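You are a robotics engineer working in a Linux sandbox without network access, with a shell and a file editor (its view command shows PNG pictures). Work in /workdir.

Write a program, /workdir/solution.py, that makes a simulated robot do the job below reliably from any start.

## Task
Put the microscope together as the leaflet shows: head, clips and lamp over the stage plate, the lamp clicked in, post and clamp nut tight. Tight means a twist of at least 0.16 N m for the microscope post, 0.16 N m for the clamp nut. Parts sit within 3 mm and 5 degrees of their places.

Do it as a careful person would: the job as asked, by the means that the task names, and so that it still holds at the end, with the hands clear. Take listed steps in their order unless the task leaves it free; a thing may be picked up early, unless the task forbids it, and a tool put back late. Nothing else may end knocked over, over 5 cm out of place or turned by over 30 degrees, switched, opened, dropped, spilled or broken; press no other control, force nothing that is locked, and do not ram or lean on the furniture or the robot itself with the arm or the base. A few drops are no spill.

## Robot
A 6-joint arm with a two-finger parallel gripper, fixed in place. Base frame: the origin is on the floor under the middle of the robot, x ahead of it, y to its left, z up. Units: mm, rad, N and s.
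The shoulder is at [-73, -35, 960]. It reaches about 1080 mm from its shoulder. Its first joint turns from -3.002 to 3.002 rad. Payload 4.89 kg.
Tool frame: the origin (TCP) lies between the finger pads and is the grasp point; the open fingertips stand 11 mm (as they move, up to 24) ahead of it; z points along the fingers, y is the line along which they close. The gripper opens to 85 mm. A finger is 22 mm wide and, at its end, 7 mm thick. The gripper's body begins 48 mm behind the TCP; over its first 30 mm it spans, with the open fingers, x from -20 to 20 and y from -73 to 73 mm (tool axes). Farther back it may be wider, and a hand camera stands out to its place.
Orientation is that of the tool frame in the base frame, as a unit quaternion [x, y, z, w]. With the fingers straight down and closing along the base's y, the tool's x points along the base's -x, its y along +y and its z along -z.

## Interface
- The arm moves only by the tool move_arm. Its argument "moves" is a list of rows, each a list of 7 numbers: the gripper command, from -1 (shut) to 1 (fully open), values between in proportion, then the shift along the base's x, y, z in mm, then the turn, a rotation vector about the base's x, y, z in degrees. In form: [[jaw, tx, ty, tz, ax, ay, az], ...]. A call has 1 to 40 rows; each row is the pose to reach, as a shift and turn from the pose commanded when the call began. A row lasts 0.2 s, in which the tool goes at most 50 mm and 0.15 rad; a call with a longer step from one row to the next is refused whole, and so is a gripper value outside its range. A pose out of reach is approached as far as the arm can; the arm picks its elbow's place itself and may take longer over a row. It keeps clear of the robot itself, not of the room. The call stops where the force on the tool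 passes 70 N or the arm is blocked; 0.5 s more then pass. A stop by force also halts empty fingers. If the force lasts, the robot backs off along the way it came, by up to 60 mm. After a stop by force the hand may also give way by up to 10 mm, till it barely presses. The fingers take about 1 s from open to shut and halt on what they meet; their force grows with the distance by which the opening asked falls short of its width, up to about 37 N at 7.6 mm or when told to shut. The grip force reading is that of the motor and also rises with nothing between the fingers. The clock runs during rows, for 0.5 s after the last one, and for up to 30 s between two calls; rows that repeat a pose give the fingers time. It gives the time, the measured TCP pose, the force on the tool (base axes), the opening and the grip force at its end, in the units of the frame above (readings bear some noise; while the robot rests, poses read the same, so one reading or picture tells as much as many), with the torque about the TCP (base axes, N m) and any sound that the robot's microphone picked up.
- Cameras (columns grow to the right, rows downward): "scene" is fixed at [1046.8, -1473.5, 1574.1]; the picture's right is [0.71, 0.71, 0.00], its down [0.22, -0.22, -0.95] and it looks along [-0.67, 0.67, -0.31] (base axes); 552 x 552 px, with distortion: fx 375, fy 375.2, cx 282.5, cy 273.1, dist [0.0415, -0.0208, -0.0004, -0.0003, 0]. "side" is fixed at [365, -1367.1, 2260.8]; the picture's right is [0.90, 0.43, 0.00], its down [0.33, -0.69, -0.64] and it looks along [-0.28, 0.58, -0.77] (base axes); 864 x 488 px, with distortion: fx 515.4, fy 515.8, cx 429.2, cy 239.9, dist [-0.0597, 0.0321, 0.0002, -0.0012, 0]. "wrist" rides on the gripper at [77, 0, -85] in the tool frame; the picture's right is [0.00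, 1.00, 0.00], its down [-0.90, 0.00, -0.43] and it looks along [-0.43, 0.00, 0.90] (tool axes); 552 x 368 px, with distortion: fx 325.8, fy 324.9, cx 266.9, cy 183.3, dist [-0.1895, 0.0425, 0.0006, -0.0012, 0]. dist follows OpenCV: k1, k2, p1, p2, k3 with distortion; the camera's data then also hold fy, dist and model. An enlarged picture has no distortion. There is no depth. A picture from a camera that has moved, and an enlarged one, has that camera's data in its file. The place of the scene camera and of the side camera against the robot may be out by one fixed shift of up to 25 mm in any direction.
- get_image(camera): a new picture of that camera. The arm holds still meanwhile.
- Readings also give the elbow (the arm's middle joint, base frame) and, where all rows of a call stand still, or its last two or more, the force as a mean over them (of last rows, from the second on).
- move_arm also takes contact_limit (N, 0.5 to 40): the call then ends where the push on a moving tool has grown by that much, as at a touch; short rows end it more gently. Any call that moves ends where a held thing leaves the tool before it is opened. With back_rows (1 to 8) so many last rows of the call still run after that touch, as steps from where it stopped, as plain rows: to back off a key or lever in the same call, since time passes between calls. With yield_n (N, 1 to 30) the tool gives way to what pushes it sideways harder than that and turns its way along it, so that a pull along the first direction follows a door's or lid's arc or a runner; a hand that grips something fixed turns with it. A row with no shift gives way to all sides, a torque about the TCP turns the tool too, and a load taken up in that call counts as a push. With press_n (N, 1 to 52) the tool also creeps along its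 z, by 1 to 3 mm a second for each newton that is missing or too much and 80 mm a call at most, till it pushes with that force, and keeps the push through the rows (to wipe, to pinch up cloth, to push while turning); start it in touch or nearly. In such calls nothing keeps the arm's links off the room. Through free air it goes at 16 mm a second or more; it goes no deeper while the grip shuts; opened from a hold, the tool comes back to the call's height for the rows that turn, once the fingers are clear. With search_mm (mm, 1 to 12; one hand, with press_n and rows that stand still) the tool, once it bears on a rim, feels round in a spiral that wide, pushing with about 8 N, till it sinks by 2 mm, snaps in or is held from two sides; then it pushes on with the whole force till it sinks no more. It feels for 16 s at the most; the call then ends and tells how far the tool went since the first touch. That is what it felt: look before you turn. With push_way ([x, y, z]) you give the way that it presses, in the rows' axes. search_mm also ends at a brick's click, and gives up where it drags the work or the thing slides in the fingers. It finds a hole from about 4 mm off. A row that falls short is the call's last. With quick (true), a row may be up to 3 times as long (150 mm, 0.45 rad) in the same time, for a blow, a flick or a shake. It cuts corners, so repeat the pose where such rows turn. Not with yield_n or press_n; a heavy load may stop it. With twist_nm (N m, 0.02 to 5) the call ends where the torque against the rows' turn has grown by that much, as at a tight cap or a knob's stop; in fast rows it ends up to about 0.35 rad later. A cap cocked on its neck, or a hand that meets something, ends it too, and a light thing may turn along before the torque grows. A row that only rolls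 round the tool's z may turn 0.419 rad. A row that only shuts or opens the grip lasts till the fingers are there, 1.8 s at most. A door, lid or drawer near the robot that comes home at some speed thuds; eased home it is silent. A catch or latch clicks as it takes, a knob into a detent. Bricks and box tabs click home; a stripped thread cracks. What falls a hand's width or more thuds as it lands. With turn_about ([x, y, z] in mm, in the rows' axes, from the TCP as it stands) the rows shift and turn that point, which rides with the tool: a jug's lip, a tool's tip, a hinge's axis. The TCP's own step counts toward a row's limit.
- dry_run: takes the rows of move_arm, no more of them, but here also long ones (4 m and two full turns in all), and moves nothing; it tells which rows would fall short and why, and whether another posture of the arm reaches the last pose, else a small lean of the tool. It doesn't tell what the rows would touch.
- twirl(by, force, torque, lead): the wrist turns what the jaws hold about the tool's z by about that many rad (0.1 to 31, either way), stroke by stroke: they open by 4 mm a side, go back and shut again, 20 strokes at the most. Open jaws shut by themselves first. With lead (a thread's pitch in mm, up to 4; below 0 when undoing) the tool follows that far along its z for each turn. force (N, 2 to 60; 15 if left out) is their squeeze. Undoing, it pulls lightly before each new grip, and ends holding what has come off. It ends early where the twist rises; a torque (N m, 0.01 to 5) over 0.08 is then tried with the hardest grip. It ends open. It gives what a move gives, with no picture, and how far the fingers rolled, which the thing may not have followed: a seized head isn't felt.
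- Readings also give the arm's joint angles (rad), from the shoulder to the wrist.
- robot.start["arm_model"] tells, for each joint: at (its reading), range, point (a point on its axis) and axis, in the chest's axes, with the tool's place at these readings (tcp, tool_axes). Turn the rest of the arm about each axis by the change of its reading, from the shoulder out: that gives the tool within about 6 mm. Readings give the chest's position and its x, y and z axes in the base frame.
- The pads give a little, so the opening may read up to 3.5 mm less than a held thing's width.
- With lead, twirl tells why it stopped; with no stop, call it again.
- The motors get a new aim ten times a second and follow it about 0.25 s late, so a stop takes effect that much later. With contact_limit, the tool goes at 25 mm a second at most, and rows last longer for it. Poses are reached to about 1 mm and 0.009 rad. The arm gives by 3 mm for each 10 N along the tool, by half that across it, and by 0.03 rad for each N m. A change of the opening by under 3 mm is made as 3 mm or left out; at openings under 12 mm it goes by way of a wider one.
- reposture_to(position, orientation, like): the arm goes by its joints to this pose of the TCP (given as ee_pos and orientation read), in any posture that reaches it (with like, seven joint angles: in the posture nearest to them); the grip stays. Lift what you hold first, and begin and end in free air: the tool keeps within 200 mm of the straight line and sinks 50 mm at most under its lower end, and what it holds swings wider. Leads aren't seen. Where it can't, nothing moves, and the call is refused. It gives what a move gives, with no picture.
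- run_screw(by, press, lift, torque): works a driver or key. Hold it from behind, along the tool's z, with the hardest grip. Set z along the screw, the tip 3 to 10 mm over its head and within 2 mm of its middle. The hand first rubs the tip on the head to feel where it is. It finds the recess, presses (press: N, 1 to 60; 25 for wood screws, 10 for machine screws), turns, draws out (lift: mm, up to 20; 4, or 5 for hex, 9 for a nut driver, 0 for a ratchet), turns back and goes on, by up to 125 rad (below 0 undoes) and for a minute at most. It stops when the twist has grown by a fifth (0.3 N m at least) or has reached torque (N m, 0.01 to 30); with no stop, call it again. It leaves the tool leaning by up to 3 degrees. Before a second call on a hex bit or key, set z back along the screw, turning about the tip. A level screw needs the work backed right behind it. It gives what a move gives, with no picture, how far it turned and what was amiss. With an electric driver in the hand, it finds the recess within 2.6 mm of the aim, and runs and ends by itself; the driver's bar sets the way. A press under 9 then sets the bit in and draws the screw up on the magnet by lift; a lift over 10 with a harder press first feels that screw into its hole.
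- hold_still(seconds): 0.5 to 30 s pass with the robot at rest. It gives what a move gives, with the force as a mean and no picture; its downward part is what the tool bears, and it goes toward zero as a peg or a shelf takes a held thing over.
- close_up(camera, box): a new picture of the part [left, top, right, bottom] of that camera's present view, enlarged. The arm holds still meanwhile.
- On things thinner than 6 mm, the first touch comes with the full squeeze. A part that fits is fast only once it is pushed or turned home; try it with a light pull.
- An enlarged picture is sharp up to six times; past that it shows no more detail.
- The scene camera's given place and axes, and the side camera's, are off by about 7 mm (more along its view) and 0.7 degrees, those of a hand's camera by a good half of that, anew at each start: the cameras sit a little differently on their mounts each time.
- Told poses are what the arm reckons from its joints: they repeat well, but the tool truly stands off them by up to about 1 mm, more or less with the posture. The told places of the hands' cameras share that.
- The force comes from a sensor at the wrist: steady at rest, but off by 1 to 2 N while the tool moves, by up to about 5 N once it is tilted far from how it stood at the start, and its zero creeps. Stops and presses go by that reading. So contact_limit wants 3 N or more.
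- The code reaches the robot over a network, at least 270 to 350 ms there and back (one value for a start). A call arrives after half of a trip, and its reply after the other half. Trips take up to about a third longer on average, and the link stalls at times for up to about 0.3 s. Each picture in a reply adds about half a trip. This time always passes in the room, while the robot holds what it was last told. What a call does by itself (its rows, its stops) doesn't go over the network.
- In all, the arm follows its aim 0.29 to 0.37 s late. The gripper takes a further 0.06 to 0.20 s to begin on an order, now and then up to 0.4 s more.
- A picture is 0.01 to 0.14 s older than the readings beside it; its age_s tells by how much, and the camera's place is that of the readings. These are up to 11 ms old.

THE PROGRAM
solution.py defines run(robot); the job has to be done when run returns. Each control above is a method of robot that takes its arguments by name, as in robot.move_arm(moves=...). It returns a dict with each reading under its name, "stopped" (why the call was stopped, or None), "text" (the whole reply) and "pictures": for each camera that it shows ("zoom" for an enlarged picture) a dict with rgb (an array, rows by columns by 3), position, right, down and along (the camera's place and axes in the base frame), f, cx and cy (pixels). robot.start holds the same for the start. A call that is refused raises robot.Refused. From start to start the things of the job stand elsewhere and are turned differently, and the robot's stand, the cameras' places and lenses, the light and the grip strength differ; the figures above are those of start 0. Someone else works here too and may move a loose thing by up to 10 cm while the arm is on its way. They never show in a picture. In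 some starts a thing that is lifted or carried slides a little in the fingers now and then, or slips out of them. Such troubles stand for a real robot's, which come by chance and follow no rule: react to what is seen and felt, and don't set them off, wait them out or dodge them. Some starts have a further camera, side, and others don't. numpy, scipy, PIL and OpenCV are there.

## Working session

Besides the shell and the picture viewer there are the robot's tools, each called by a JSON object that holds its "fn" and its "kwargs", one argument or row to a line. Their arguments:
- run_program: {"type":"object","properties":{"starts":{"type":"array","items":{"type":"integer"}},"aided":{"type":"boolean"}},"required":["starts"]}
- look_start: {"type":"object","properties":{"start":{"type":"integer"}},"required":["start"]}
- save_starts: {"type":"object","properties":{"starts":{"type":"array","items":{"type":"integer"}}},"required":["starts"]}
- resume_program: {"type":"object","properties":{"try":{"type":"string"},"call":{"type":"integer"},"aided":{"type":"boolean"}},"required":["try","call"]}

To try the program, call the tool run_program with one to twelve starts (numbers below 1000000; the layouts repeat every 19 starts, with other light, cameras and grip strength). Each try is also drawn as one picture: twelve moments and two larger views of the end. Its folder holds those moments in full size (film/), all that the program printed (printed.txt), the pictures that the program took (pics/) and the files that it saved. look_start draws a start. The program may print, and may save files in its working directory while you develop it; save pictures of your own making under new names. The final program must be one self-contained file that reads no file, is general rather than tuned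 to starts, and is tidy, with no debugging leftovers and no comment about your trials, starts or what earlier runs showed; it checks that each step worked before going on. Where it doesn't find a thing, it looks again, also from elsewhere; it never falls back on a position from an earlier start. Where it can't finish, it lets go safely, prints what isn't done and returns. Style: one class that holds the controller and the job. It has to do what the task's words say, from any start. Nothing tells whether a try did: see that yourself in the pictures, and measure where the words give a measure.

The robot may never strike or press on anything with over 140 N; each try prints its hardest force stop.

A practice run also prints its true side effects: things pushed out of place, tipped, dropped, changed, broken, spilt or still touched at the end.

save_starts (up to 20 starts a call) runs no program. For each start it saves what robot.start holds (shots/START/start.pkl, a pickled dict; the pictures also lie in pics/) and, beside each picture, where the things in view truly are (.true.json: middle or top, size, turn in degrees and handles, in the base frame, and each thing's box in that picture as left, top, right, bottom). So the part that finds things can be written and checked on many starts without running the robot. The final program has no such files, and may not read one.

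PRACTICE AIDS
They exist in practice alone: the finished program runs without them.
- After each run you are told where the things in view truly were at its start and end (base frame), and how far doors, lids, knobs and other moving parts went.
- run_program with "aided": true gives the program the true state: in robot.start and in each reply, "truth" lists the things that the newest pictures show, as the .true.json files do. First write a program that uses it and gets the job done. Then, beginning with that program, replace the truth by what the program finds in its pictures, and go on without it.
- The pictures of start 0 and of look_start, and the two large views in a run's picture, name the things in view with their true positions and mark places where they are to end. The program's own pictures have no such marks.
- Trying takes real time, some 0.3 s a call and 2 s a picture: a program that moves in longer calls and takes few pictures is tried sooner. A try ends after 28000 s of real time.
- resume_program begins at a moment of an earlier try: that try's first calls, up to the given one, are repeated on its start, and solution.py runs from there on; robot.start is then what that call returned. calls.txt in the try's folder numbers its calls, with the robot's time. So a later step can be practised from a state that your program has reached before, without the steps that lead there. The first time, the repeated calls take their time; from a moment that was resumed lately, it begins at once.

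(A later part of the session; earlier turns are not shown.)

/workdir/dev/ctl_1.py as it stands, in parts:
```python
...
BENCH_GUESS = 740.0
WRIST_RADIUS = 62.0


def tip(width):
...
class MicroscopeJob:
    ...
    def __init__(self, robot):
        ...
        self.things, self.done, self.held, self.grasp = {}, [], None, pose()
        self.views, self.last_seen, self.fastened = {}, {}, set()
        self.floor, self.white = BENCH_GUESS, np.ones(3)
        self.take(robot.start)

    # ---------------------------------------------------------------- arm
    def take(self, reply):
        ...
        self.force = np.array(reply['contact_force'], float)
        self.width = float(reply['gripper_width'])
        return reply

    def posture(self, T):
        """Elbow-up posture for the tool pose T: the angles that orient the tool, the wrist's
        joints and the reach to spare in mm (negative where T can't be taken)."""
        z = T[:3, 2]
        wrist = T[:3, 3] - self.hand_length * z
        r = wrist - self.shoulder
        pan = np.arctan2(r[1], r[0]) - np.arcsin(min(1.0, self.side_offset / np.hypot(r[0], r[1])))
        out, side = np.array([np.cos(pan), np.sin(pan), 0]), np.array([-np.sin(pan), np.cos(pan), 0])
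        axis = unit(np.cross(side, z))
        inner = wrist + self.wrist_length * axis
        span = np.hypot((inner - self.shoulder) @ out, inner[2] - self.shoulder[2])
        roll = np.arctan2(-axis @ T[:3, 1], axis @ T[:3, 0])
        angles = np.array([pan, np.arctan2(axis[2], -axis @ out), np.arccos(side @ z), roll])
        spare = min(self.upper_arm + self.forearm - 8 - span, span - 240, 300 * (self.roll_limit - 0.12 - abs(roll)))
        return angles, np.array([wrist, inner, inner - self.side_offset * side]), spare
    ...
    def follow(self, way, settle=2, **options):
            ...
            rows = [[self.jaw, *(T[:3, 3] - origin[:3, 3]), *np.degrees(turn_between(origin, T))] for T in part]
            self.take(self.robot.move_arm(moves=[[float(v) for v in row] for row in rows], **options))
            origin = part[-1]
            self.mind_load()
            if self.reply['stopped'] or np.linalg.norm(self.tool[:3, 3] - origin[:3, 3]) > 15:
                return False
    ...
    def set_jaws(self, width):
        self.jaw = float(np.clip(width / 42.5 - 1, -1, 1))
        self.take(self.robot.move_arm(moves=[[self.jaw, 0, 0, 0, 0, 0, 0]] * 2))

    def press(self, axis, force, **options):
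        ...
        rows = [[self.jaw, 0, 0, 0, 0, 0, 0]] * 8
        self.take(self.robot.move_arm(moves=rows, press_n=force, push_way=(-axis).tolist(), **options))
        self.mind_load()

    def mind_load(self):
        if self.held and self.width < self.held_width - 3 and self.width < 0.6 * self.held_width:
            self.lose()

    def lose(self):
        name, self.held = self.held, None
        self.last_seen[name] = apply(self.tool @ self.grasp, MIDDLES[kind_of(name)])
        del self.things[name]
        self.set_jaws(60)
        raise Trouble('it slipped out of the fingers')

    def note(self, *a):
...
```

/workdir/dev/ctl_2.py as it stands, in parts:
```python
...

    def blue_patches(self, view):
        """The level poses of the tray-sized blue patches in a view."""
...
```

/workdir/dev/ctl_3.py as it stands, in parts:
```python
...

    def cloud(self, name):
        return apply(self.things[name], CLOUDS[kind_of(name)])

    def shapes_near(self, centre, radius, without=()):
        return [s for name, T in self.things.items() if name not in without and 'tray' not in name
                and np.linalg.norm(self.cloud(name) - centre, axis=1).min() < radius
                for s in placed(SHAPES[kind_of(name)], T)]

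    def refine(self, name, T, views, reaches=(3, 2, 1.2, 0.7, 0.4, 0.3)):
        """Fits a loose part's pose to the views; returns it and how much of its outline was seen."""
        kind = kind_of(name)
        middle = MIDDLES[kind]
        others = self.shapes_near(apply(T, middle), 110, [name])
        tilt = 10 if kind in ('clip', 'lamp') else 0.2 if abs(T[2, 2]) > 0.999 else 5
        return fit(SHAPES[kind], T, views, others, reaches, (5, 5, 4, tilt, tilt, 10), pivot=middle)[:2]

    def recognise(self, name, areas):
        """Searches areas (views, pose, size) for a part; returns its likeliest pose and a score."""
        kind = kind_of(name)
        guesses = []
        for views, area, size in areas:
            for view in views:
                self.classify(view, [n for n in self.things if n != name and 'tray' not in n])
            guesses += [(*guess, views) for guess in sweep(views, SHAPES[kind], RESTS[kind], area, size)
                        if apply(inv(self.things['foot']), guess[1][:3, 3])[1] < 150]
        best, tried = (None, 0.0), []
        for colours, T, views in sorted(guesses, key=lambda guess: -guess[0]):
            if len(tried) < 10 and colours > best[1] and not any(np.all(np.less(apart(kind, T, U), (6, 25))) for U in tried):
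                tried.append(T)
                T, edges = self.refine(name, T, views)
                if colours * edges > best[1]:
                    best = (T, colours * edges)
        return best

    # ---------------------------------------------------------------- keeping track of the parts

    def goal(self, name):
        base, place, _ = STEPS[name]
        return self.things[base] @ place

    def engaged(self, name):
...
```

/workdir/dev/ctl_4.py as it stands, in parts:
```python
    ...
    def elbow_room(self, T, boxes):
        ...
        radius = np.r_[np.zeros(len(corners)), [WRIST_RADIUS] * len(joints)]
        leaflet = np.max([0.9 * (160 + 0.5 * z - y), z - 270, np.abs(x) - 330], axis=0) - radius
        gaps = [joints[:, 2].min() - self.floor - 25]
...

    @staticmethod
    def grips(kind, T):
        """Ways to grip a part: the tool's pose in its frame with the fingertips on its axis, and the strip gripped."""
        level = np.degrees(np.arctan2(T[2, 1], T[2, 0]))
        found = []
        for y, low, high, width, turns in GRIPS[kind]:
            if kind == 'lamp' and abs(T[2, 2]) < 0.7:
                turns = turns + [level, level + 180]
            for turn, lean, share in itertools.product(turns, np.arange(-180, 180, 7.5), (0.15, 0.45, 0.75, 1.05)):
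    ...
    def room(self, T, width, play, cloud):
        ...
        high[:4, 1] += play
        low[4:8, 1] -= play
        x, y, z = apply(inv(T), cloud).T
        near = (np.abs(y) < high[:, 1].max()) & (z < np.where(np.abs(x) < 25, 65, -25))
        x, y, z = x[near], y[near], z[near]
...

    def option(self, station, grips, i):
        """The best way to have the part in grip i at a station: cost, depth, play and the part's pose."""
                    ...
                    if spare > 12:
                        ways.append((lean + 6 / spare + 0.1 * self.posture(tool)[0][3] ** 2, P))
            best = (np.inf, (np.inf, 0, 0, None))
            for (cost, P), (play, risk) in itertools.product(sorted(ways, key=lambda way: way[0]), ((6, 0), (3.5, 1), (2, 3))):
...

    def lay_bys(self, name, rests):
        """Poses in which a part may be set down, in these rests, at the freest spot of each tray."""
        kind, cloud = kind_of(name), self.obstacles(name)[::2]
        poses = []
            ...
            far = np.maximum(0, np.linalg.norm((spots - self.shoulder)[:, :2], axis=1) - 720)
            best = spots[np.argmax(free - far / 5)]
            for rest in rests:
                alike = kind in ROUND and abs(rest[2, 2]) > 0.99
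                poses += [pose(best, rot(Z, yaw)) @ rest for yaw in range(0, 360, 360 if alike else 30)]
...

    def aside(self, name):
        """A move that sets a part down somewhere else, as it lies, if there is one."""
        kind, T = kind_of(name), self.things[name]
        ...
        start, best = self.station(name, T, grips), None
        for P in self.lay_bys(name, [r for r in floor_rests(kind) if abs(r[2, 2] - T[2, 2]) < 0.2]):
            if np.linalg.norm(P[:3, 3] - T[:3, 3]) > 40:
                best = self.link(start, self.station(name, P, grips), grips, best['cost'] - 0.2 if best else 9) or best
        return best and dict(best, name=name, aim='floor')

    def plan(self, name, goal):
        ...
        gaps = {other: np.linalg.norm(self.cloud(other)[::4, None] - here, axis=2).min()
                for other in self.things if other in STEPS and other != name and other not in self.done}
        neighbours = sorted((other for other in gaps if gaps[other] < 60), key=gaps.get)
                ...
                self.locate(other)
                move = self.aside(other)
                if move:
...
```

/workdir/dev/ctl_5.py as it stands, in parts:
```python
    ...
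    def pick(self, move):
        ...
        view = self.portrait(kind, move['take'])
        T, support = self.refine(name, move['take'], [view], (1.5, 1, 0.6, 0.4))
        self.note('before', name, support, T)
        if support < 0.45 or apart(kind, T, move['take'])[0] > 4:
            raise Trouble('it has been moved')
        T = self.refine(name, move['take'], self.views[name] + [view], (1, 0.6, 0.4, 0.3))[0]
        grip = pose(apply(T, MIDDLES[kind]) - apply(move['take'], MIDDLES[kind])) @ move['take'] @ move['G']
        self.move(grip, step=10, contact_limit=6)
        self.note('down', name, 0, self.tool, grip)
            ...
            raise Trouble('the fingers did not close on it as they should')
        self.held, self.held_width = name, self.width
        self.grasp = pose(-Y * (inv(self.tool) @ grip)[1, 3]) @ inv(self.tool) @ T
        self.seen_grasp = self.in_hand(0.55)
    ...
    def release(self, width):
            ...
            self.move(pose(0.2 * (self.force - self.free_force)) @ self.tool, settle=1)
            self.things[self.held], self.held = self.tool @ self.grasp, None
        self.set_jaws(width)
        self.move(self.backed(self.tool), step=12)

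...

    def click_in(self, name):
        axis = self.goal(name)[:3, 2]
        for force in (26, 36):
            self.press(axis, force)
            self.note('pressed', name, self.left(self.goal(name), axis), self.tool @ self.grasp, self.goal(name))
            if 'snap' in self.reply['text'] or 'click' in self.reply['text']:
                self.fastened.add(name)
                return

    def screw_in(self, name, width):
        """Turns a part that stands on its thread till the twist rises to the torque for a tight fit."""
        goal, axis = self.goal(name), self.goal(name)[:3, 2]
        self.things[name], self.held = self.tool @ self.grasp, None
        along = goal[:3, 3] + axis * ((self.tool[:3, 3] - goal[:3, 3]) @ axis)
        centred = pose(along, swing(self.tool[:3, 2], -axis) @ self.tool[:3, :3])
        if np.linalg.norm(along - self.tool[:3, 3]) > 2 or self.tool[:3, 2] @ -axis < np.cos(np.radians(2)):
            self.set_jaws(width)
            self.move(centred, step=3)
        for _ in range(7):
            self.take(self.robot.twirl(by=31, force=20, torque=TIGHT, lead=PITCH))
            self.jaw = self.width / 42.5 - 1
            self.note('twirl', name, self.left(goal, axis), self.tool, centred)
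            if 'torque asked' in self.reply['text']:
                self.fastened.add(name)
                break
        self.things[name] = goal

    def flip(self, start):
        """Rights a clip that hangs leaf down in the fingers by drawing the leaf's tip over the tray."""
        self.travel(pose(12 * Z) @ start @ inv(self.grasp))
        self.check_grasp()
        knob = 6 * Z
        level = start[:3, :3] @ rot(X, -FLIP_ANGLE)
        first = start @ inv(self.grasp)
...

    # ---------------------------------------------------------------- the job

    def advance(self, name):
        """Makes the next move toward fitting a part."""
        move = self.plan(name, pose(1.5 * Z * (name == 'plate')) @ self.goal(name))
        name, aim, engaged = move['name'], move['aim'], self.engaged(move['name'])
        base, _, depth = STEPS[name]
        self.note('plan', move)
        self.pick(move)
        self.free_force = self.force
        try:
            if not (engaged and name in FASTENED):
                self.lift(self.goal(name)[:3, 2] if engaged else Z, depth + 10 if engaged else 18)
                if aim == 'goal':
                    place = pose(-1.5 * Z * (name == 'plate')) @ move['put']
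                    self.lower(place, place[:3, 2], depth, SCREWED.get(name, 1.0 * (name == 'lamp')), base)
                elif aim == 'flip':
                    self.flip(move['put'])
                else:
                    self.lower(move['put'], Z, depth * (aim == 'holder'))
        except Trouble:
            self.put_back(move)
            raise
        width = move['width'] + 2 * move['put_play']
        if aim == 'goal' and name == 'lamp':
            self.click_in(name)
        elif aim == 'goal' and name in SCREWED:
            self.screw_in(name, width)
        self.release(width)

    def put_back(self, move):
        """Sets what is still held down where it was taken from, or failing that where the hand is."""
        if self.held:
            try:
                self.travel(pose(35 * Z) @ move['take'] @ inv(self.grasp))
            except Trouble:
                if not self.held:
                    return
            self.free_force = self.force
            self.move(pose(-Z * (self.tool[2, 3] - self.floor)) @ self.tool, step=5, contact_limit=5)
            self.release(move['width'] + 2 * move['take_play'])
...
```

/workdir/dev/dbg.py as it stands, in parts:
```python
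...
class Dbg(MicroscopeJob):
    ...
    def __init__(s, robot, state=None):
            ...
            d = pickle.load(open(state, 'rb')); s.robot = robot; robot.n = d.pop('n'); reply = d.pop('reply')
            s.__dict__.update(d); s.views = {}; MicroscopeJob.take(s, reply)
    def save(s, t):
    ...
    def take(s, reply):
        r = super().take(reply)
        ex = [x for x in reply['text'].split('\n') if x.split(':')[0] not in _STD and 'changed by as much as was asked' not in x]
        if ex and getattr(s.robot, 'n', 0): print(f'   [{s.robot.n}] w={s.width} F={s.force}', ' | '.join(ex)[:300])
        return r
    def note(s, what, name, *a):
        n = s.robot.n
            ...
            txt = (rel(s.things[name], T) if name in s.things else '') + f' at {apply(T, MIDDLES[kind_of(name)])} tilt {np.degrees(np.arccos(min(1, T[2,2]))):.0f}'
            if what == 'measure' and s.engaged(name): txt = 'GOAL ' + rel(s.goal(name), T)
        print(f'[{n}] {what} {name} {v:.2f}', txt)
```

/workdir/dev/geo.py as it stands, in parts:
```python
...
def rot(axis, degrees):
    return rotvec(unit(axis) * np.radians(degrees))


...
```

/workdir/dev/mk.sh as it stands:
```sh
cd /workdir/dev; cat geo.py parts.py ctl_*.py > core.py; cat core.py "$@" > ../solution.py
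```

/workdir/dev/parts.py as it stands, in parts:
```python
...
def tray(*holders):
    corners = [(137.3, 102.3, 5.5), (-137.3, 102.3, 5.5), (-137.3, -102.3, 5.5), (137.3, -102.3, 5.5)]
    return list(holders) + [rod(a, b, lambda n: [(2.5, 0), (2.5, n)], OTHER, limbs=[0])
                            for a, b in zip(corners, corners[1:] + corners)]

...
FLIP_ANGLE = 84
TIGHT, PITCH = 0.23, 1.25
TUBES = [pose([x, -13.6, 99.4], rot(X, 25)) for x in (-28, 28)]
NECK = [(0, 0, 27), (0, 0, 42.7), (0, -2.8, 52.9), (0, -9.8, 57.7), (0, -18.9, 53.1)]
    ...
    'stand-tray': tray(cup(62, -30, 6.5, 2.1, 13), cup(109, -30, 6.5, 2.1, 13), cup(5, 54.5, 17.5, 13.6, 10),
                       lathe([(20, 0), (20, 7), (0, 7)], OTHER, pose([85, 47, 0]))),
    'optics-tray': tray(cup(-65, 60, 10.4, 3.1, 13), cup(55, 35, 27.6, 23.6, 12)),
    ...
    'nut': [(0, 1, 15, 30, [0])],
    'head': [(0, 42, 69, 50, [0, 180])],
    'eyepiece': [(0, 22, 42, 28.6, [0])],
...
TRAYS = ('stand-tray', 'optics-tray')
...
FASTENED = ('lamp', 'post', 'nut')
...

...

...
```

View /workdir/pics/m1.png

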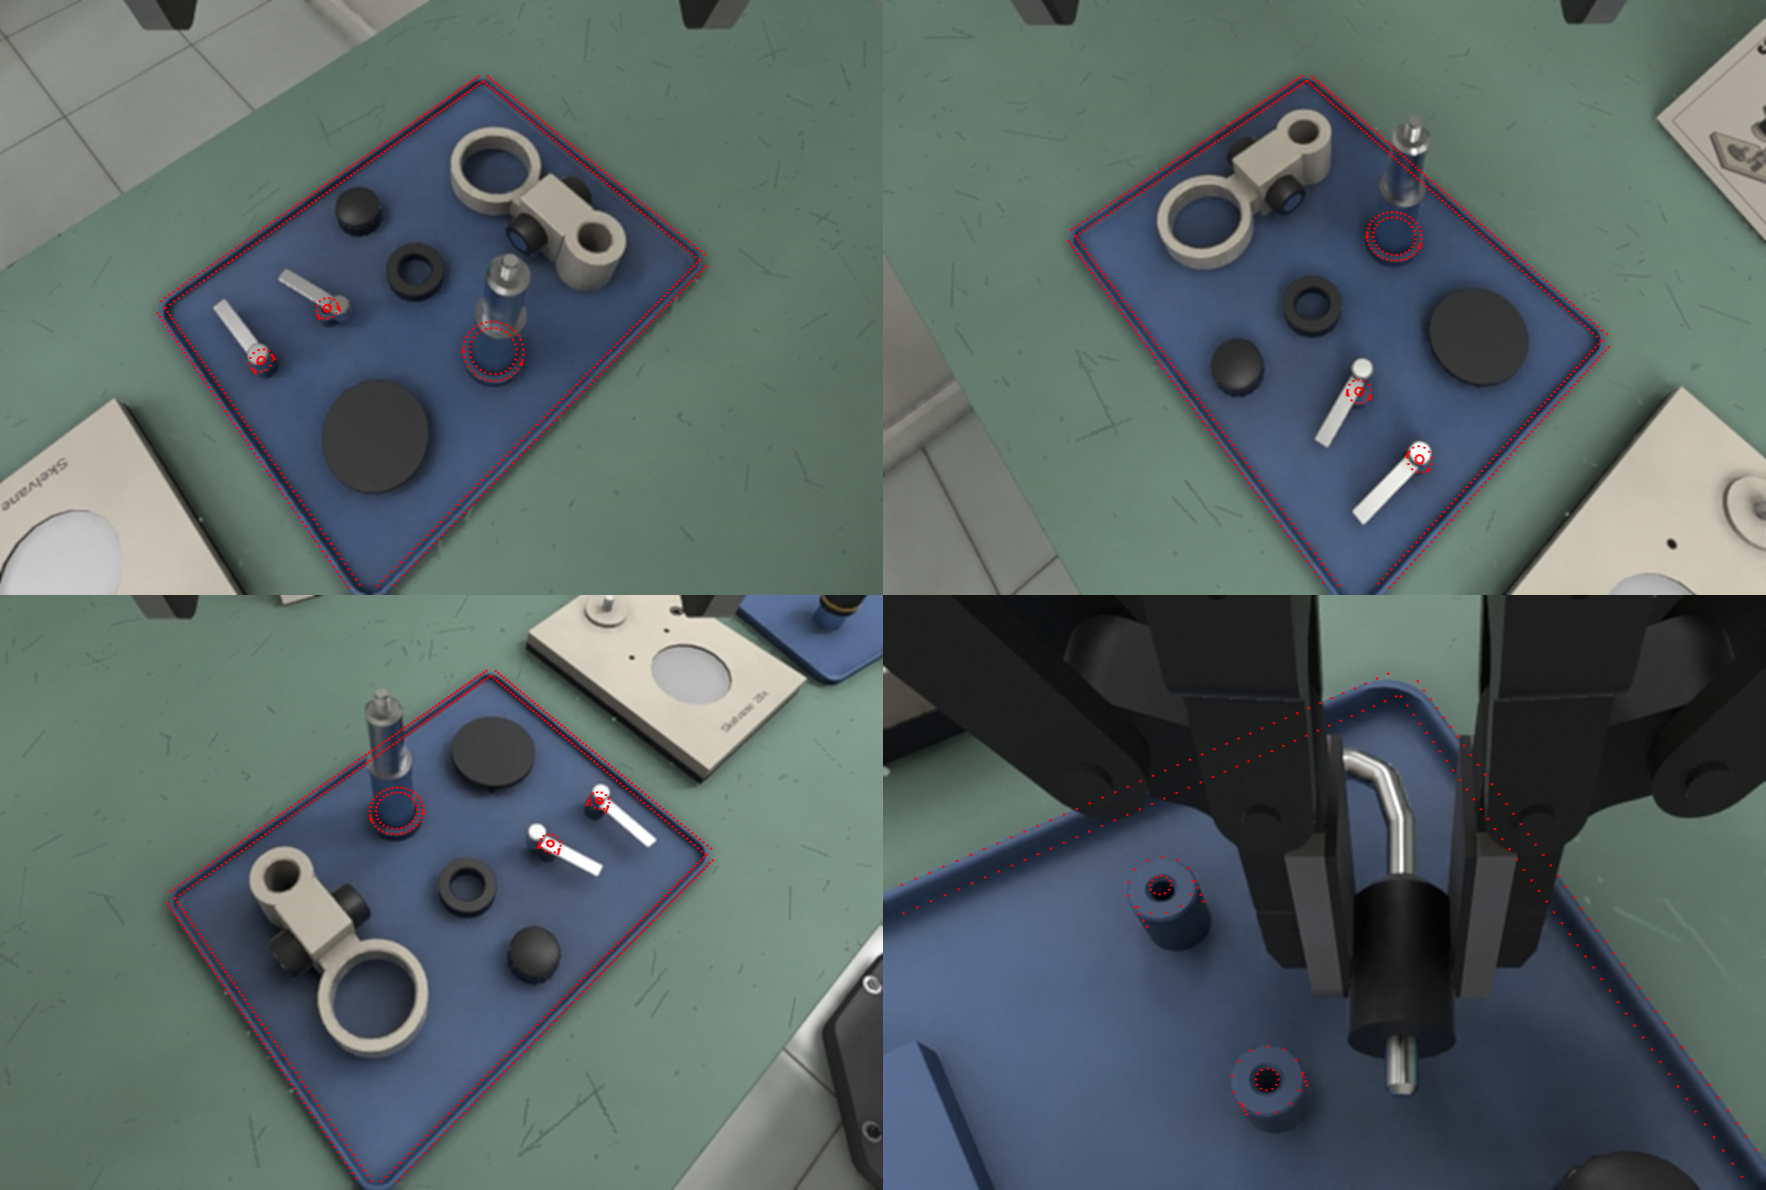

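```bash
cd /workdir/dev; mkdir -p bak; cp geo.py parts.py ctl_*.py bak/; cat > /tmp/e.py <<'E'
from ed import sub
sub('parts.py',
("""    return list(holders) + [rod(a, b, lambda n: [(2.5, 0), (2.5, n)], OTHER, limbs=[0])
                            for a, b in zip(corners, corners[1:] + corners)]""",
"""    rim = [rod(a, b, lambda n: [(2.5, 0), (2.5, n)], OTHER) for a, b in zip(corners, corners[1:] + corners)]
    return list(holders) + rim"""),
("""lathe([(20, 0), (20, 7), (0, 7)], OTHER, pose([85, 47, 0]))),""","""box([65, 27, 0], [105, 67, 7], OTHER)),"""),
("""TIGHT, PITCH = 0.23, 1.25
""","""PITCH = 1.25
TIGHT, FIRM = 0.21, 0.33  # twists in N m; the post gets the higher one so that the nut cannot turn it
TRAY_OUTLINE = [box([-141, -106, 2], [141, 106, 2], OTHER, edges='t')]
"""),
("""    'head': [(0, 42, 69, 50, [0, 180])],""","""    'head': [(0, 42, 69, 50, [0, 180]), (0, 4, 27, 45.4, [90, 270])],"""),
("""SCREWED = {'post': 5.4, 'nut': 7.4}  # how far above its place each meets the thread
FASTENED = ('lamp', 'post', 'nut')
""","""SCREWED = ('post', 'nut')
FASTENED = ('lamp', 'post', 'nut')
SHORT = {'plate': 0.8, 'lamp': 1.0, 'post': 5.4, 'nut': 7.4}  # how far above its place a part is first borne
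PLATE_DROP = 3.0  # the plate's recess leaves too little to grip, so it is let go above its place
"""),
("""def apart(kind, a, b):""","""def leaning_rests(kind):
    \"\"\"The rests of a part that has one side propped up on something.\"\"\"
    return [resting(kind, rot(rot(Z, way) @ X, tilt) @ rest[:3, :3]) for rest in floor_rests(kind) for tilt in (10, 25)
            for way in range(0, 360, 360 if kind in ROUND and abs(rest[2, 2]) > 0.99 else 45)]


def apart(kind, a, b):"""))
sub('ctl_1.py',
("""        self.views, self.last_seen, self.fastened = {}, {}, set()
""","""        self.views, self.last_seen, self.fastened = {}, {}, set()
        self.corrections = dict.fromkeys(STEPS, 0)
        self.seen_grasp, self.free_force = (pose(), 0.0), np.zeros(3)
"""),
("""        self.width = float(reply['gripper_width'])
        return reply
""","""        self.width = float(reply['gripper_width'])

    def command(self, control, **arguments):
        \"\"\"Calls one of the robot's controls, and notices a click or a lost part.\"\"\"
        try:
            self.take(control(**arguments))
        except self.robot.Refused as refusal:
            raise Trouble(f'the robot refused a move ({refusal})') from None
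        if self.held == 'lamp' and 'snap' in self.reply['text']:
            self.fastened.add('lamp')
        if self.held and self.width < min(self.held_width - 3, 0.6 * self.held_width):
            name, self.held = self.held, None
            self.last_seen[name] = apply(self.tool @ self.grasp, MIDDLES[kind_of(name)])
            del self.things[name]
            self.set_jaws(60)
            raise Trouble('it slipped out of the fingers')
"""),
("""            self.take(self.robot.move_arm(moves=[[float(v) for v in row] for row in rows], **options))
            origin = part[-1]
            self.mind_load()
""","""            self.command(self.robot.move_arm, moves=[[float(v) for v in row] for row in rows], **options)
            origin = part[-1]
"""),
("""        self.take(self.robot.move_arm(moves=[[self.jaw, 0, 0, 0, 0, 0, 0]] * 2))""","""        self.command(self.robot.move_arm, moves=[[self.jaw, 0, 0, 0, 0, 0, 0]] * 2)"""),
("""        self.take(self.robot.move_arm(moves=rows, press_n=force, push_way=(-axis).tolist(), **options))
        self.mind_load()

    def mind_load(self):
        if self.held and self.width < self.held_width - 3 and self.width < 0.6 * self.held_width:
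            self.lose()

    def lose(self):
        name, self.held = self.held, None
        self.last_seen[name] = apply(self.tool @ self.grasp, MIDDLES[kind_of(name)])
        del self.things[name]
        self.set_jaws(60)
        raise Trouble('it slipped out of the fingers')
""","""        self.command(self.robot.move_arm, moves=rows, press_n=force, push_way=(-axis).tolist(), **options)
"""))
sub('ctl_4.py',
("""        low[4:8, 1] -= play
""","""        low[4:8, 1] -= play
        low[8:], high[8:], boxes[8:, 1, 2] = boxes[8:, 0, :2] - 8, boxes[8:, 1, :2] + 8, boxes[8:, 1, 2] + 6
"""),
("""                        ways.append((lean + 6 / spare + 0.1 * self.posture(tool)[0][3] ** 2, P))
""","""                        blind = self.blocks_sight(station['cloud'], tool, apply(P, MIDDLES[station['kind']]))
                        ways.append((lean + 6 / spare + 0.1 * self.posture(tool)[0][3] ** 2 + 1.5 * blind, P))
"""),
("""    def option(self, station""","""    @staticmethod
    def blocks_sight(cloud, tool, target):
        \"\"\"Whether a point of the cloud stands in the camera's line of sight to target.\"\"\"
        way = unit(apply(tool, CAMERA_MOUNT[:3, 3]) - target)
        offsets = cloud[cloud[:, 2] > target[2] + 15] - target
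        return np.any(np.sum(offsets ** 2, axis=1) - (offsets @ way) ** 2 < 50)

    def option(self, station"""),
("""    def lay_bys(self, name, rests):
        \"\"\"Poses in which a part may be set down, in these rests, at the freest spot of each tray.\"\"\"
""","""    def lay_bys(self, name, rests, shun=None):
        \"\"\"Poses in which a part may be set down, in these rests, at the freest spot of each tray.\"\"\"
"""),
("""            best = spots[np.argmax(free - far / 5)]
            for rest in rests:
""","""            if shun is not None:
                free[np.linalg.norm((spots - shun)[:, :2], axis=1) < 125] = -np.inf
            best = spots[np.argmax(free - far / 5)]
            for rest in rests if free.max() > -np.inf else ():
"""),
("""    def aside(self, name):
        \"\"\"A move that sets a part down somewhere else, as it lies, if there is one.\"\"\"""","""    def aside(self, name, shun):
        \"\"\"A move that sets a part down, as it lies, well away from the point shun, if there is one.\"\"\""""),
("""if abs(r[2, 2] - T[2, 2]) < 0.2]):
            if np.linalg.norm(P[:3, 3] - T[:3, 3]) > 40:
                best = self.link(start, self.station(name, P, grips), grips, best['cost'] - 0.2 if best else 9) or best
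""","""if abs(r[2, 2] - T[2, 2]) < 0.2], shun):
            best = self.link(start, self.station(name, P, grips), grips, best['cost'] - 0.2 if best else 9) or best
"""),
("""                for other in self.things if other in STEPS and other != name and other not in self.done}""","""                for other in self.loose() if other != name}"""),
("""self.aside(other)""","""self.aside(other, here.mean(axis=0))"""),
)
E
python3 /tmp/e.py
python3 - <<'E'
s=open('ctl_2.py').read()
a=s.index("    def blue_patches(self, view):")
s=s[:a]+'''    def blueness(self, view):
        image = view['image'] / self.white
        return np.clip((image[..., 2] / (image[..., 1] + 0.002) - 1) / 0.3, 0, 1).astype(np.float32)

    def blue_patches(self, view):
        """The level poses of the tray-sized blue patches in a view."""
        low, cell = view['T'][:2, 3] - 900, 2.0
        plan = from_above(view, (self.blueness(view) > 0.5).astype(np.uint8), self.floor + 6, low, low + 1800, cell)
        plan = cv2.morphologyEx(plan, cv2.MORPH_OPEN, np.ones((2, 2)))
        found = []
        for contour in cv2.findContours(plan, cv2.RETR_EXTERNAL, cv2.CHAIN_APPROX_SIMPLE)[0]:
            centre, size, angle = cv2.minAreaRect(contour)
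            if 120 < min(size) * cell < 260 and max(size) * cell < 340:
                middle = [*(low + np.array(centre) * cell), self.floor + 4]
                found.append(pose(middle, rot(Z, angle + 90 * (size[0] < size[1]))))
        return found

    def fit_tray(self, patch, views):
        """Which tray a blue patch is, told by its holders, and its pose, taken from its outline."""
        guesses = [T for view in views for T in self.blue_patches(view) if np.linalg.norm((T - patch)[:3, 3]) < 100]
        blue = [dict(view, image=np.dstack([60 * self.blueness(view)] * 3)) for view in views]
        T = max((fit(TRAY_OUTLINE, T, blue, reaches=(10, 6, 4, 3), slack=(15, 15, 0.01, 0.01, 0.01, 5))
                 for T in guesses + [patch]), key=lambda found: found[1])[0]
        ways = [(kind, T @ pose(R=rot(Z, flip))) for kind in TRAYS for flip in (0, 180)]
        return max(ways, key=lambda way: fit(SHAPES[way[0]], way[1], views, reaches=(2, 1),
                                             slack=(1, 1, 0.1, 0.1, 0.1, 0.1))[1])

    def survey(self):
        """Looks over the trays beside the foot and finds the parts."""
        areas = []
        for x in (0, -250, 250):
            overview = self.look(apply(self.things['foot'], [[x - 400, 0, 0], [x + 400, 0, 0]]), 1, 560)[0]
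            for patch in self.blue_patches(overview):
                if all(np.linalg.norm((patch - area[1])[:3, 3]) > 150 for area in areas):
                    views = self.look(apply(patch, [[-120, -85, 0], [120, 85, 40]]), 3, 420)
                    kind, T = self.fit_tray(patch, views)
                    self.things[kind] = T
                    areas.append((views, T, (300, 230)))
            if len(areas) >= len(TRAYS):
                break
        for name in PARTS:
            T, score = self.recognise(name, areas, RESTS[kind_of(name)])
            self.note('survey', name, score, T)
            if score > 0.3:
                self.things[name] = T
'''
open('ctl_2.py','w').write(s)
open('ctl_3.py','w').write('''
    def cloud(self, name):
        return apply(self.things[name], CLOUDS[kind_of(name)])

    def middle(self, name):
        return apply(self.things[name], MIDDLES[kind_of(name)])

    def shapes_near(self, centre, radius, without=()):
        return [s for name, T in self.things.items() if name not in without and name not in TRAYS
                and np.linalg.norm(self.cloud(name) - centre, axis=1).min() < radius
                for s in placed(SHAPES[kind_of(name)], T)]

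    def covered(self, view, names):
        """The pixels of a view that these things take up."""
        height, width = view['image'].shape[:2]
        mask = np.zeros((height, width), bool)
        for name in names:
            u, v = np.round(project(view, self.cloud(name))).astype(int).T
            inside = (u >= 0) & (u < width) & (v >= 0) & (v < height)
            mask[v[inside], u[inside]] = True
        return ndimage.binary_dilation(mask, iterations=int(2 * view['f'] / (view['T'][2, 3] - self.floor)) + 1)

    def classify(self, view, name):
        """Marks how dark, light or just colourless each pixel is; those of other known parts are left open."""
        image = view['image'] / self.white
        level = image.mean(axis=2)
        bare_foot = self.covered(view, ['foot']) & (level > 0.55) & (image[..., 2] < 0.95 * image[..., 0])
        plain = np.clip((0.125 - (image[..., 1] - image[..., 0]) / (level + 0.05)) / 0.06, 0, 1) * ~bare_foot
        alike = 0.65 * bare_foot * (name in ('arm', 'head'))
        px = view['f'] / (view['T'][2, 3] - self.floor)
        maps = {OTHER: np.maximum(alike, ndimage.grey_closing(plain, int(20 * px))), CHROME: plain,
                DARK: plain * np.clip((0.66 - level) / 0.15, 0, 1),
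                LIGHT: alike + plain * np.clip((level - 0.32) / 0.12, 0, 1)}
        known = self.covered(view, [other for other in self.things if other in STEPS and other != name])
        known[[0, -1]] = known[:, [0, -1]] = True
        view['classes'] = {colour: np.where(known, np.nan, ndimage.maximum_filter(value, 3)).astype(np.float32)
                           for colour, value in maps.items()}

    def refine(self, name, T, views, reaches=(3, 2, 1.2, 0.7, 0.4, 0.3)):
        """Fits a part's pose to the views; returns it and how much of its outline was seen."""
        kind = kind_of(name)
        others = self.shapes_near(apply(T, MIDDLES[kind]), 110, [name])
        on_floor = abs(T[2, 2]) > 0.9998 and T[2, 3] < self.floor + 14
        tilt = 10 if kind in ('clip', 'lamp') else 0.2 if on_floor else 5
        return fit(SHAPES[kind], T, views, others, reaches, (5, 5, 4, tilt, tilt, 10), pivot=MIDDLES[kind])[:2]

    def areas_at(self, views, centre, size):
        """The levels on which a part near centre may lie: the bench or a tray, and the foot."""
        foot = self.things['foot']
        levels = [self.floor + 3]
        if np.all(np.abs(apply(inv(foot), centre)[:2]) < np.array([60, 85]) + size / 2):
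            levels.append(self.floor + 22)
        return [(views, pose([*centre[:2], z], foot[:3, :3]), (size, size)) for z in levels]

    def recognise(self, name, areas, rests):
        """Searches areas (views, pose, size) for a part in these rests; returns its likeliest pose and a score."""
        kind = kind_of(name)
        guesses = []
        for views, area, size in areas:
            for view in views:
                self.classify(view, name)
            guesses += [(*guess, views) for guess in sweep(views, SHAPES[kind], rests, area, size)
                        if apply(inv(self.things['foot']), guess[1][:3, 3])[1] < LEAFLET_DISTANCE]
        best, tried = (None, 0.0), []
        for colours, T, views in sorted(guesses, key=lambda guess: -guess[0]):
            if len(tried) == 10 + len(rests) or colours < best[1]:
                break
            if not any(np.all(np.less(apart(kind, T, U), (6, 12 if len(rests) > 5 else 25))) for U in tried):
                tried.append(T)
                T, edges = self.refine(name, T, views)
                if colours * edges > best[1]:
                    best = (T, colours * edges)
        return best

    # ---------------------------------------------------------------- keeping track of the parts

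    def goal(self, name):
        base, place, _ = STEPS[name]
        return self.things[base] @ place

    def engaged(self, name):
        """Whether a part is on or in its seat, though perhaps not yet home."""
        base, _, depth = STEPS[name]
        if base not in self.things:
            return False
        T = inv(self.goal(name)) @ self.things[name]
        return np.hypot(*T[:2, 3]) < 5 and -4 < T[2, 3] < depth + 4 and T[2, 2] > 0.96

    def loose(self):
        return [name for name in self.things if name in STEPS and name not in self.done and not self.engaged(name)]

    def seated(self, name):
        """Whether a part is down in its seat, whichever way it points."""
        T = inv(self.goal(name)) @ self.things[name]
        leeway = 1 + 0.2 * self.corrections[name]
        tilt = np.degrees(np.arccos(min(1, T[2, 2])))
        return self.engaged(name) and abs(T[2, 3]) < 2.3 * leeway and tilt < (1.7 if name == 'plate' else 3) * leeway

    def sits(self, name):
        """Whether a part is seated, fastened if it has to be, and points the right way."""
        if name in FASTENED or kind_of(name) in ROUND:
            return self.seated(name) and (name in self.fastened or name not in FASTENED)
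        turn = np.degrees(turn_between(self.things[name], self.goal(name))[2])
        return self.seated(name) and abs(turn) < (1.1 if name == 'arm' else 2) * (1 + 0.3 * self.corrections[name])

    def measure(self, name):
        """Fits a part's pose to new pictures from close by; False if it is not where it was taken to be."""
        kind, start, engaged = kind_of(name), self.things[name], self.engaged(name)
        views = self.views[name] = self.look(self.cloud(name), 2, 220, [name])
        best = self.refine(name, start, views)

        def consider(T):
            nonlocal best
            if T is not None:
                T, support = self.refine(name, T, views)
                best = (T, support) if support > best[1] + 0.02 else best

        if best[1] < 0.75 and engaged and kind not in ROUND:
            for turn in (4, -4, 8, -8, 14, -14, 22, -22):
                consider(start @ pose(R=rot(Z, turn)))
        if best[1] < (0.5 if engaged else 0.8):
            consider(self.recognise(name, self.areas_at(views, self.middle(name), 48), RESTS[kind])[0])
        if best[1] < 0.52:
            views += self.look(apply(pose(self.middle(name)), [[-50, -50, -10], [50, 50, 20]]), 3, 260, [name])
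            best = self.refine(name, best[0], views)
            for rests in (RESTS[kind], leaning_rests(kind)):
                consider(self.recognise(name, self.areas_at(views[2:], self.middle(name), 64), rests)[0])
        self.note('measure', name, best[1], best[0])
        if best[1] > 0.48:
            self.things[name] = best[0]
        return best[1] > 0.48

    def locate(self, name):
        """Finds a part's exact pose; if it is gone, searches from its last place outward."""
        if name in self.things:
            if self.measure(name):
                return
            self.last_seen[name] = self.middle(name)
            del self.things[name]
        foot = self.things['foot']
        near = self.last_seen.get(name, foot[:3, 3])
        tiles = apply(foot, list(itertools.product((0, -230, 230, -460, 460), (40, -110), [0])))
        for centre in [near] + sorted(tiles, key=lambda tile: np.linalg.norm(tile - near)):
            area = pose([*centre[:2], self.floor], foot[:3, :3])
            try:
                views = self.look(apply(area, [[-120, -110, 0], [120, 110, 40]]), 3, 420)
            except Trouble:
                continue
            T, score = self.recognise(name, self.areas_at(views, centre, 280), RESTS[kind_of(name)])
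            self.note('search', name, score, T)
            if score > 0.13:
                self.things[name] = T
                if self.measure(name):
                    return
                del self.things[name]
        raise Trouble('it cannot be found')

    def review(self, name):
        """Looks whether the loose parts round this one are still in their places, and finds those that aren't."""
        near = [other for other in self.loose()
                if other != name and np.linalg.norm(self.middle(other) - self.middle(name)) < 200]
        if near:
            views = self.look(np.vstack([self.cloud(other) for other in near]), 1, 380, near)
            for other in near:
                T, support = self.refine(other, self.things[other], views, (2, 1.2, 0.7))
                if support < 0.4 or apart(kind_of(other), T, self.things[other])[0] > 6:
                    self.note('review', other, support, T)
                    self.locate(other)

    def inspect(self):
        """Looks over the assembly from several sides; a part that seems out of place counts as not done."""
        views = self.look(np.vstack([self.cloud(name) for name in self.done]), 4, 280, self.done + ['foot'])
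        for name in list(self.done):
            T, support = self.refine(name, self.things[name], views)
            self.note('inspect', name, support, T)
            before, self.things[name] = self.things[name], T
            if support < 0.35 or not self.sits(name):
                self.done.remove(name)
            self.things[name] = before

    def shift(self, base, T):
        """Takes T as the pose of base, and lets the parts fitted to it go along."""
        change = T @ inv(self.things[base])
        self.things[base] = T
        for name in self.done:
            if STEPS[name][0] == base:
                self.shift(name, change @ self.things[name])

    def base_stands(self, base):
        """Looks past the held part whether what it goes onto is still in its place."""
        view = self.picture(self.middle(base), RADII[base] + 10)
        view['hand'] += placed(SHAPES[kind_of(self.held)], self.tool @ self.grasp)
        others = self.shapes_near(self.things[base][:3, 3], 150, [base, self.held])
        T, support = fit(SHAPES[base], self.things[base], [view], others, slack=(3, 3, 0.05, 0.02, 0.02, 2))[:2]
        self.note('base', base, support, T)
        if support > 0.6 and apart(base, T, self.things[base])[0] > 2.5:
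            self.shift(base, T)
        return support > 0.35

    def check_foot(self):
        """Looks whether the foot still stands in its place, and finds it again if it does not."""
        others = self.shapes_near(self.middle('foot'), 150, ['foot'])
        views = self.look(self.cloud('foot'), 2, 380, self.done + ['foot'])
        guesses = [self.things['foot']] + [T for T in map(self.foot_in, views) if T is not None]
        for guess in guesses:
            guess = pose([*guess[:2, 3], self.floor + 22], swing(guess[:3, 2], Z) @ guess[:3, :3])
            T, support = fit(SHAPES['foot'], guess, views, others, (8, 5, 3, 2, 1, 0.5), (9, 9, 0.05, 0.01, 0.01, 5))[:2]
            self.note('foot', 'foot', support, T)
            if support > 0.6:
                if apart('foot', T, self.things['foot'])[0] > 1.5:
                    self.shift('foot', T)
                return
''')
s=open('ctl_5.py').read()
a=s.index("    def screw_in(self"); b=s.index("    def flip(self"); c=s.index("    # ---------------------------------------------------------------- the job")
s=s[:a]+'''    def screw_in(self, name, width):
        """Turns a part that stands on its thread till the twist rises to the torque for a tight fit."""
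        goal, axis = self.goal(name), self.goal(name)[:3, 2]
        self.things[name], self.held = self.tool @ self.grasp, None
        along = goal[:3, 3] + axis * ((self.tool[:3, 3] - goal[:3, 3]) @ axis)
        centred = pose(along, swing(self.tool[:3, 2], -axis) @ self.tool[:3, :3])
        if np.linalg.norm(along - self.tool[:3, 3]) > 2 or self.tool[:3, 2] @ -axis < np.cos(np.radians(2)):
            self.set_jaws(width)
            self.move(centred, step=3)
        for _ in range(7):
            self.command(self.robot.twirl, by=31, force=20, torque=TIGHT, lead=PITCH)
            self.jaw = self.width / 42.5 - 1
            self.note('twirl', name, self.left(goal, axis), self.tool, centred)
            if 'torque asked' in self.reply['text']:
                self.fastened.add(name)
                break
        if name == 'post' and name in self.fastened:
            self.move(pose([*centred[:2, 3], self.tool[2, 3]], centred[:3, :3]))
            self.set_jaws(0)
            self.move(self.tool @ pose(R=rot(Z, 20)), turn=0.025, twist_nm=FIRM)
            self.note('firm', name, self.reply['wrist_torque'][2], self.tool, centred)
        self.things[name] = goal

'''+s[b:c]+'''    # ---------------------------------------------------------------- the job

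    def carry(self, move, engaged):
        """Lifts the part just gripped and brings it to where the move puts it."""
        name, aim = move['name'], move['aim']
        base, _, depth = STEPS[name]
        self.lift(self.goal(name)[:3, 2] if engaged else Z, depth + 10 if engaged else 18)
        if aim == 'goal':
            place = pose(-PLATE_DROP * Z * (name == 'plate')) @ move['put']
            self.lower(place, place[:3, 2], depth, SHORT.get(name, 0), base)
        elif aim == 'flip':
            self.flip(move['put'])
        else:
            self.lower(move['put'], Z, depth * (aim == 'holder'))

    def advance(self, wanted):
        """Makes the next move toward fitting a part; returns the name of the part that was handled."""
        move = self.plan(wanted, pose(PLATE_DROP * Z * (wanted == 'plate')) @ self.goal(wanted))
        name = move['name']
        engaged = self.engaged(name)
        in_seat = move['aim'] == 'goal' and (engaged if name in FASTENED else self.seated(name))
        self.corrections[name] = min(3, self.corrections[name] + (engaged and name not in FASTENED))
        width = move['width'] + 2 * move['put_play']
        self.note('plan', move)
        self.pick(move)
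        try:
            if not in_seat:
                self.carry(move, engaged)
            elif name not in SCREWED:
                self.straighten(self.goal(name))
        except Trouble:
            self.put_back(move, in_seat)
            raise
        if name == 'lamp' and in_seat:
            self.click_in()
        elif name in SCREWED and move['aim'] == 'goal':
            self.screw_in(name, width)
        elif name == 'arm' and 'nut' in self.done:
            self.fastened.remove('nut')
            self.done.remove('nut')
        self.release(width)
        return name

    def put_back(self, move, in_seat):
        """Sets what is still held down where it was taken from, or failing that below the hand."""
        if self.held and not in_seat:
            try:
                self.travel(pose(35 * Z) @ move['take'] @ inv(self.grasp))
            except Trouble:
                if not self.held:
                    return
            self.free_force = self.force
            self.move(pose(-Z * (self.tool[2, 3] - self.floor)) @ self.tool, step=5, contact_limit=5)
        if self.held:
            self.release(move['width'] + 2 * move['take_play'])

    def install(self, name):
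        """Works on one step of the leaflet till pictures show it done; returns the counts of moves and mishaps."""
        moves = mishaps = 0
        reviewed = name not in self.things or self.engaged(name)
        while moves < 10 and mishaps < 8:
            try:
                if not reviewed:
                    reviewed = True
                    self.review(name)
                self.locate(name)
                if self.sits(name):
                    self.done.append(name)
                    return moves, mishaps
                if mishaps:
                    self.check_foot()
                if STEPS[name][0] != 'foot':
                    self.measure(STEPS[name][0])
                handled = self.advance(name)
                moves += 1
                if handled != name:
                    self.locate(handled)
            except Trouble as trouble:
                print(f'{name}: {trouble}')
                mishaps += 3 if 'found' in str(trouble) else 1
        raise Trouble(f'the {name} could not be fitted')

    def find_work(self):
        for _ in range(3):
            foot = self.search_foot()
            if foot is not None:
                self.things['foot'] = foot
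                if self.calibrate():
                    self.survey()
                    return
                self.camera_error = pose()
        raise Trouble('the microscope foot cannot be found')

    def assemble(self):
        """Takes the leaflet's steps in their order, and goes back to any that an inspection calls into doubt."""
        for _ in range(3 * len(STEPS)):
            name = next((name for name in STEPS if name not in self.done), None)
            if name is None:
                return
            self.note('step', name)
            moves, mishaps = self.install(name)
            if mishaps or moves and (name in ('nut', 'head') or len(self.done) == len(STEPS)):
                self.inspect()
        raise Trouble('the parts do not stay in their places')

    def run(self):
        try:
            if not self.things:
                self.find_work()
            self.assemble()
            print('The microscope is assembled.')
        except Trouble as trouble:
            print(f'Stopped: {trouble}. Not done: {", ".join(name for name in STEPS if name not in self.done)}.')
        self.move(self.raised(self.tool, self.floor + 350))
'''
open('ctl_5.py','w').write(s)
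E
cat > /tmp/e.py <<'E'
from ed import sub
sub('parts.py',("WRIST_RADIUS = 62.0\n","WRIST_RADIUS = 62.0\n")) if 0 else None
sub('ctl_1.py',("WRIST_RADIUS = 62.0\n","WRIST_RADIUS = 62.0\nLEAFLET_DISTANCE = 160.0  # from the middle of the foot to the leaflet that stands behind it\n"))
sub('ctl_4.py',("0.9 * (160 + 0.5 * z - y)","0.9 * (LEAFLET_DISTANCE + 0.5 * z - y)"))
sub('ctl_3.py',("[1] < LEAFLET_DISTANCE]","[1] < LEAFLET_DISTANCE - 10]"))
sub('ctl_5.py',
("""    def click_in(self, name):
        axis = self.goal(name)[:3, 2]
        for force in (26, 36):
            self.press(axis, force)
            self.note('pressed', name, self.left(self.goal(name), axis), self.tool @ self.grasp, self.goal(name))
            if 'snap' in self.reply['text'] or 'click' in self.reply['text']:
                self.fastened.add(name)
                return
""","""    def click_in(self):
        for force in (26, 36):
            if 'lamp' not in self.fastened:
                self.press(Z, force)
                self.note('pressed', 'lamp', self.left(self.goal('lamp'), Z), self.tool @ self.grasp, self.goal('lamp'))
"""),
("""        T, support = self.refine(name, move['take'], [view], (1.5, 1, 0.6, 0.4))
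        self.note('before', name, support, T)
        if support < 0.45 or apart(kind, T, move['take'])[0] > 4:
            raise Trouble('it has been moved')
""","""        T, support = self.refine(name, move['take'], [view], (1.5, 1, 0.6, 0.4))
        self.note('before', name, support, T)
        blockers = self.shapes_near(self.middle(name), 110, [name])
        in_sight = np.mean(cast(blockers, view['T'][:3, 3], self.cloud(name)[::10])[0] > 0.99) > 0.6
        if in_sight and (support < 0.4 or apart(kind, T, move['take'])[0] > 4.5):
            raise Trouble('it has been moved')
"""),
("""        self.held, self.held_width = name, self.width
""","""        self.held, self.held_width, self.free_force = name, self.width, self.force
"""),
("""            self.things[self.held], self.held = self.tool @ self.grasp, None
        self.set_jaws(width)
        self.move(self.backed""","""            self.shift(self.held, self.tool @ self.grasp)
            self.held = None
        self.set_jaws(width)
        self.move(self.backed"""))
sub('dbg.py',
("""            s.__dict__.update(d); s.views = {}""","""            s.corrections = dict.fromkeys(STEPS, 0); s.__dict__.update(d); s.views = {}"""),
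("""            if what == 'measure' and s.engaged(name): txt""","""            if what == 'inspect' or what == 'measure' and s.engaged(name): txt"""),
("        r = super().take(reply)\n","        super().take(reply)\n"),("        return r\n    def note","    def note"))
E
python3 /tmp/e.py; sh mk.sh dbg.py r0.py
cat > a21.py <<'E'
from t import *
import sys
# offline survey on saved views: trays and parts
j=job()
for n in map(int,sys.argv[1:]):
    F=setup(j,n); areas=[]; out=[]; t0=time.time()
    for tag,c,k in (('L',-245,'stand-tray'),('R',235,'optics-tray')):
        vs=views(j,n,tag); T=[T for T in j.blue_patches(vs[0]) if np.linalg.norm(T[:3,3]-apply(F,[c,0,0]))<100][0]
        kind,T=j.fit_tray(T,vs); j.things[kind]=T; areas.append((vs,T,(300,230)))
        tr=[x for x in truth(n) if 'tray' in x['name'] and np.linalg.norm(np.array(x['centre'][:2])-T[:2,3])<50]
        out.append(f"{kind==k} {T[:2,3]-tr[0]['centre'][:2]} {yaw(T)-tr[0]['yaw']:.1f}" if tr else f'{kind==k}')
    old=pickle.load(open(f'things{n}.pkl','rb'))
    for name in PARTS:
        T,s=j.recognise(name,areas,RESTS[kind_of(name)])
        if T is None: out.append(name+' none'); continue
        j.things[name]=T
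        d=min(apart(kind_of(name),T,old[o]) for o in old if kind_of(o)==kind_of(name))
        out.append('%s %.2f'%(name[:4],s)+(' DIFF %.0f %.0f'%d if d[0]>3 or d[1]>8 else ''))
    print(n,' | '.join(out),'%.0fs'%(time.time()-t0))
    pickle.dump(j.things,open(f'things{n}.pkl','wb'))
E
(python3 a21.py 0 1 3 5 6 > o1.txt 2>&1 & python3 a21.py 7 9 11 15 16 > o2.txt 2>&1; wait); cat o1.txt o2.txt
```

```text
0 True | True | head 0.66 | arm 0.47 | plat 0.77 | post 0.58 | eyep 0.74 | eyep 0.64 | ring 0.62 | nut 0.65 | lamp 0.51 | clip 0.81 | clip 0.77 12s
1 True | True | head 0.62 | arm 0.56 | plat 0.69 | post 0.65 | eyep 0.82 | eyep 0.76 | ring 0.69 | nut 0.75 | lamp 0.57 | clip 0.80 | clip 0.67 11s
3 True | True [0.69 0.54] -0.0 | head 0.68 | arm 0.60 | plat 0.70 | post 0.64 | eyep 0.81 | eyep 0.79 | ring 0.71 | nut 0.66 | lamp 0.62 | clip 0.84 | clip 0.72 12s
5 True | True [0.29 1.15] -0.0 | head 0.70 | arm 0.56 | plat 0.79 | post 0.66 | eyep 0.85 | eyep 0.79 | ring 0.68 | nut 0.67 | lamp 0.56 | clip 0.82 | clip 0.73 12s
6 True [ 1.53 -0.28] -0.7 | True | head 0.52 | arm 0.48 | plat 0.78 | post 0.48 | eyep 0.80 | eyep 0.76 | ring 0.63 | nut 0.64 | lamp 0.52 | clip 0.86 | clip 0.78 13s
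7 True [-0.61  1.85] 0.1 | True | head 0.77 | arm 0.61 | plat 0.74 | post 0.68 | eyep 0.88 | eyep 0.81 | ring 0.77 | nut 0.71 | lamp 0.44 | clip 0.83 | clip 0.82 11s
9 True | True [0.18 1.1 ] 0.3 | head 0.58 | arm 0.58 | plat 0.78 | post 0.59 | eyep 0.75 | eyep 0.73 | ring 0.69 | nut 0.63 | lamp 0.36 | clip 0.79 | clip 0.76 12s
11 True [0.33 0.38] 0.0 | True [0.74 0.48] -0.1 | head 0.63 | arm 0.54 | plat 0.81 | post 0.62 | eyep 0.83 | eyep 0.75 | ring 0.71 | nut 0.72 | lamp 0.60 | clip 0.81 | clip 0.69 DIFF 4 180 12s
15 True [1.04 0.57] -0.2 | True [0.21 0.1 ] -0.3 | head 0.64 | arm 0.62 | plat 0.81 | post 0.69 | eyep 0.85 | eyep 0.80 | ring 0.72 | nut 0.66 | lamp 0.55 | clip 0.83 | clip 0.63 12s
16 True [ 0.9  -0.07] -0.2 | True [1.13 0.13] 0.2 | head 0.62 | arm 0.50 | plat 0.73 | post 0.52 | eyep 0.75 | eyep 0.67 | ring 0.66 | nut 0.58 | lamp 0.57 | clip 0.85 | clip 0.83 13s
```

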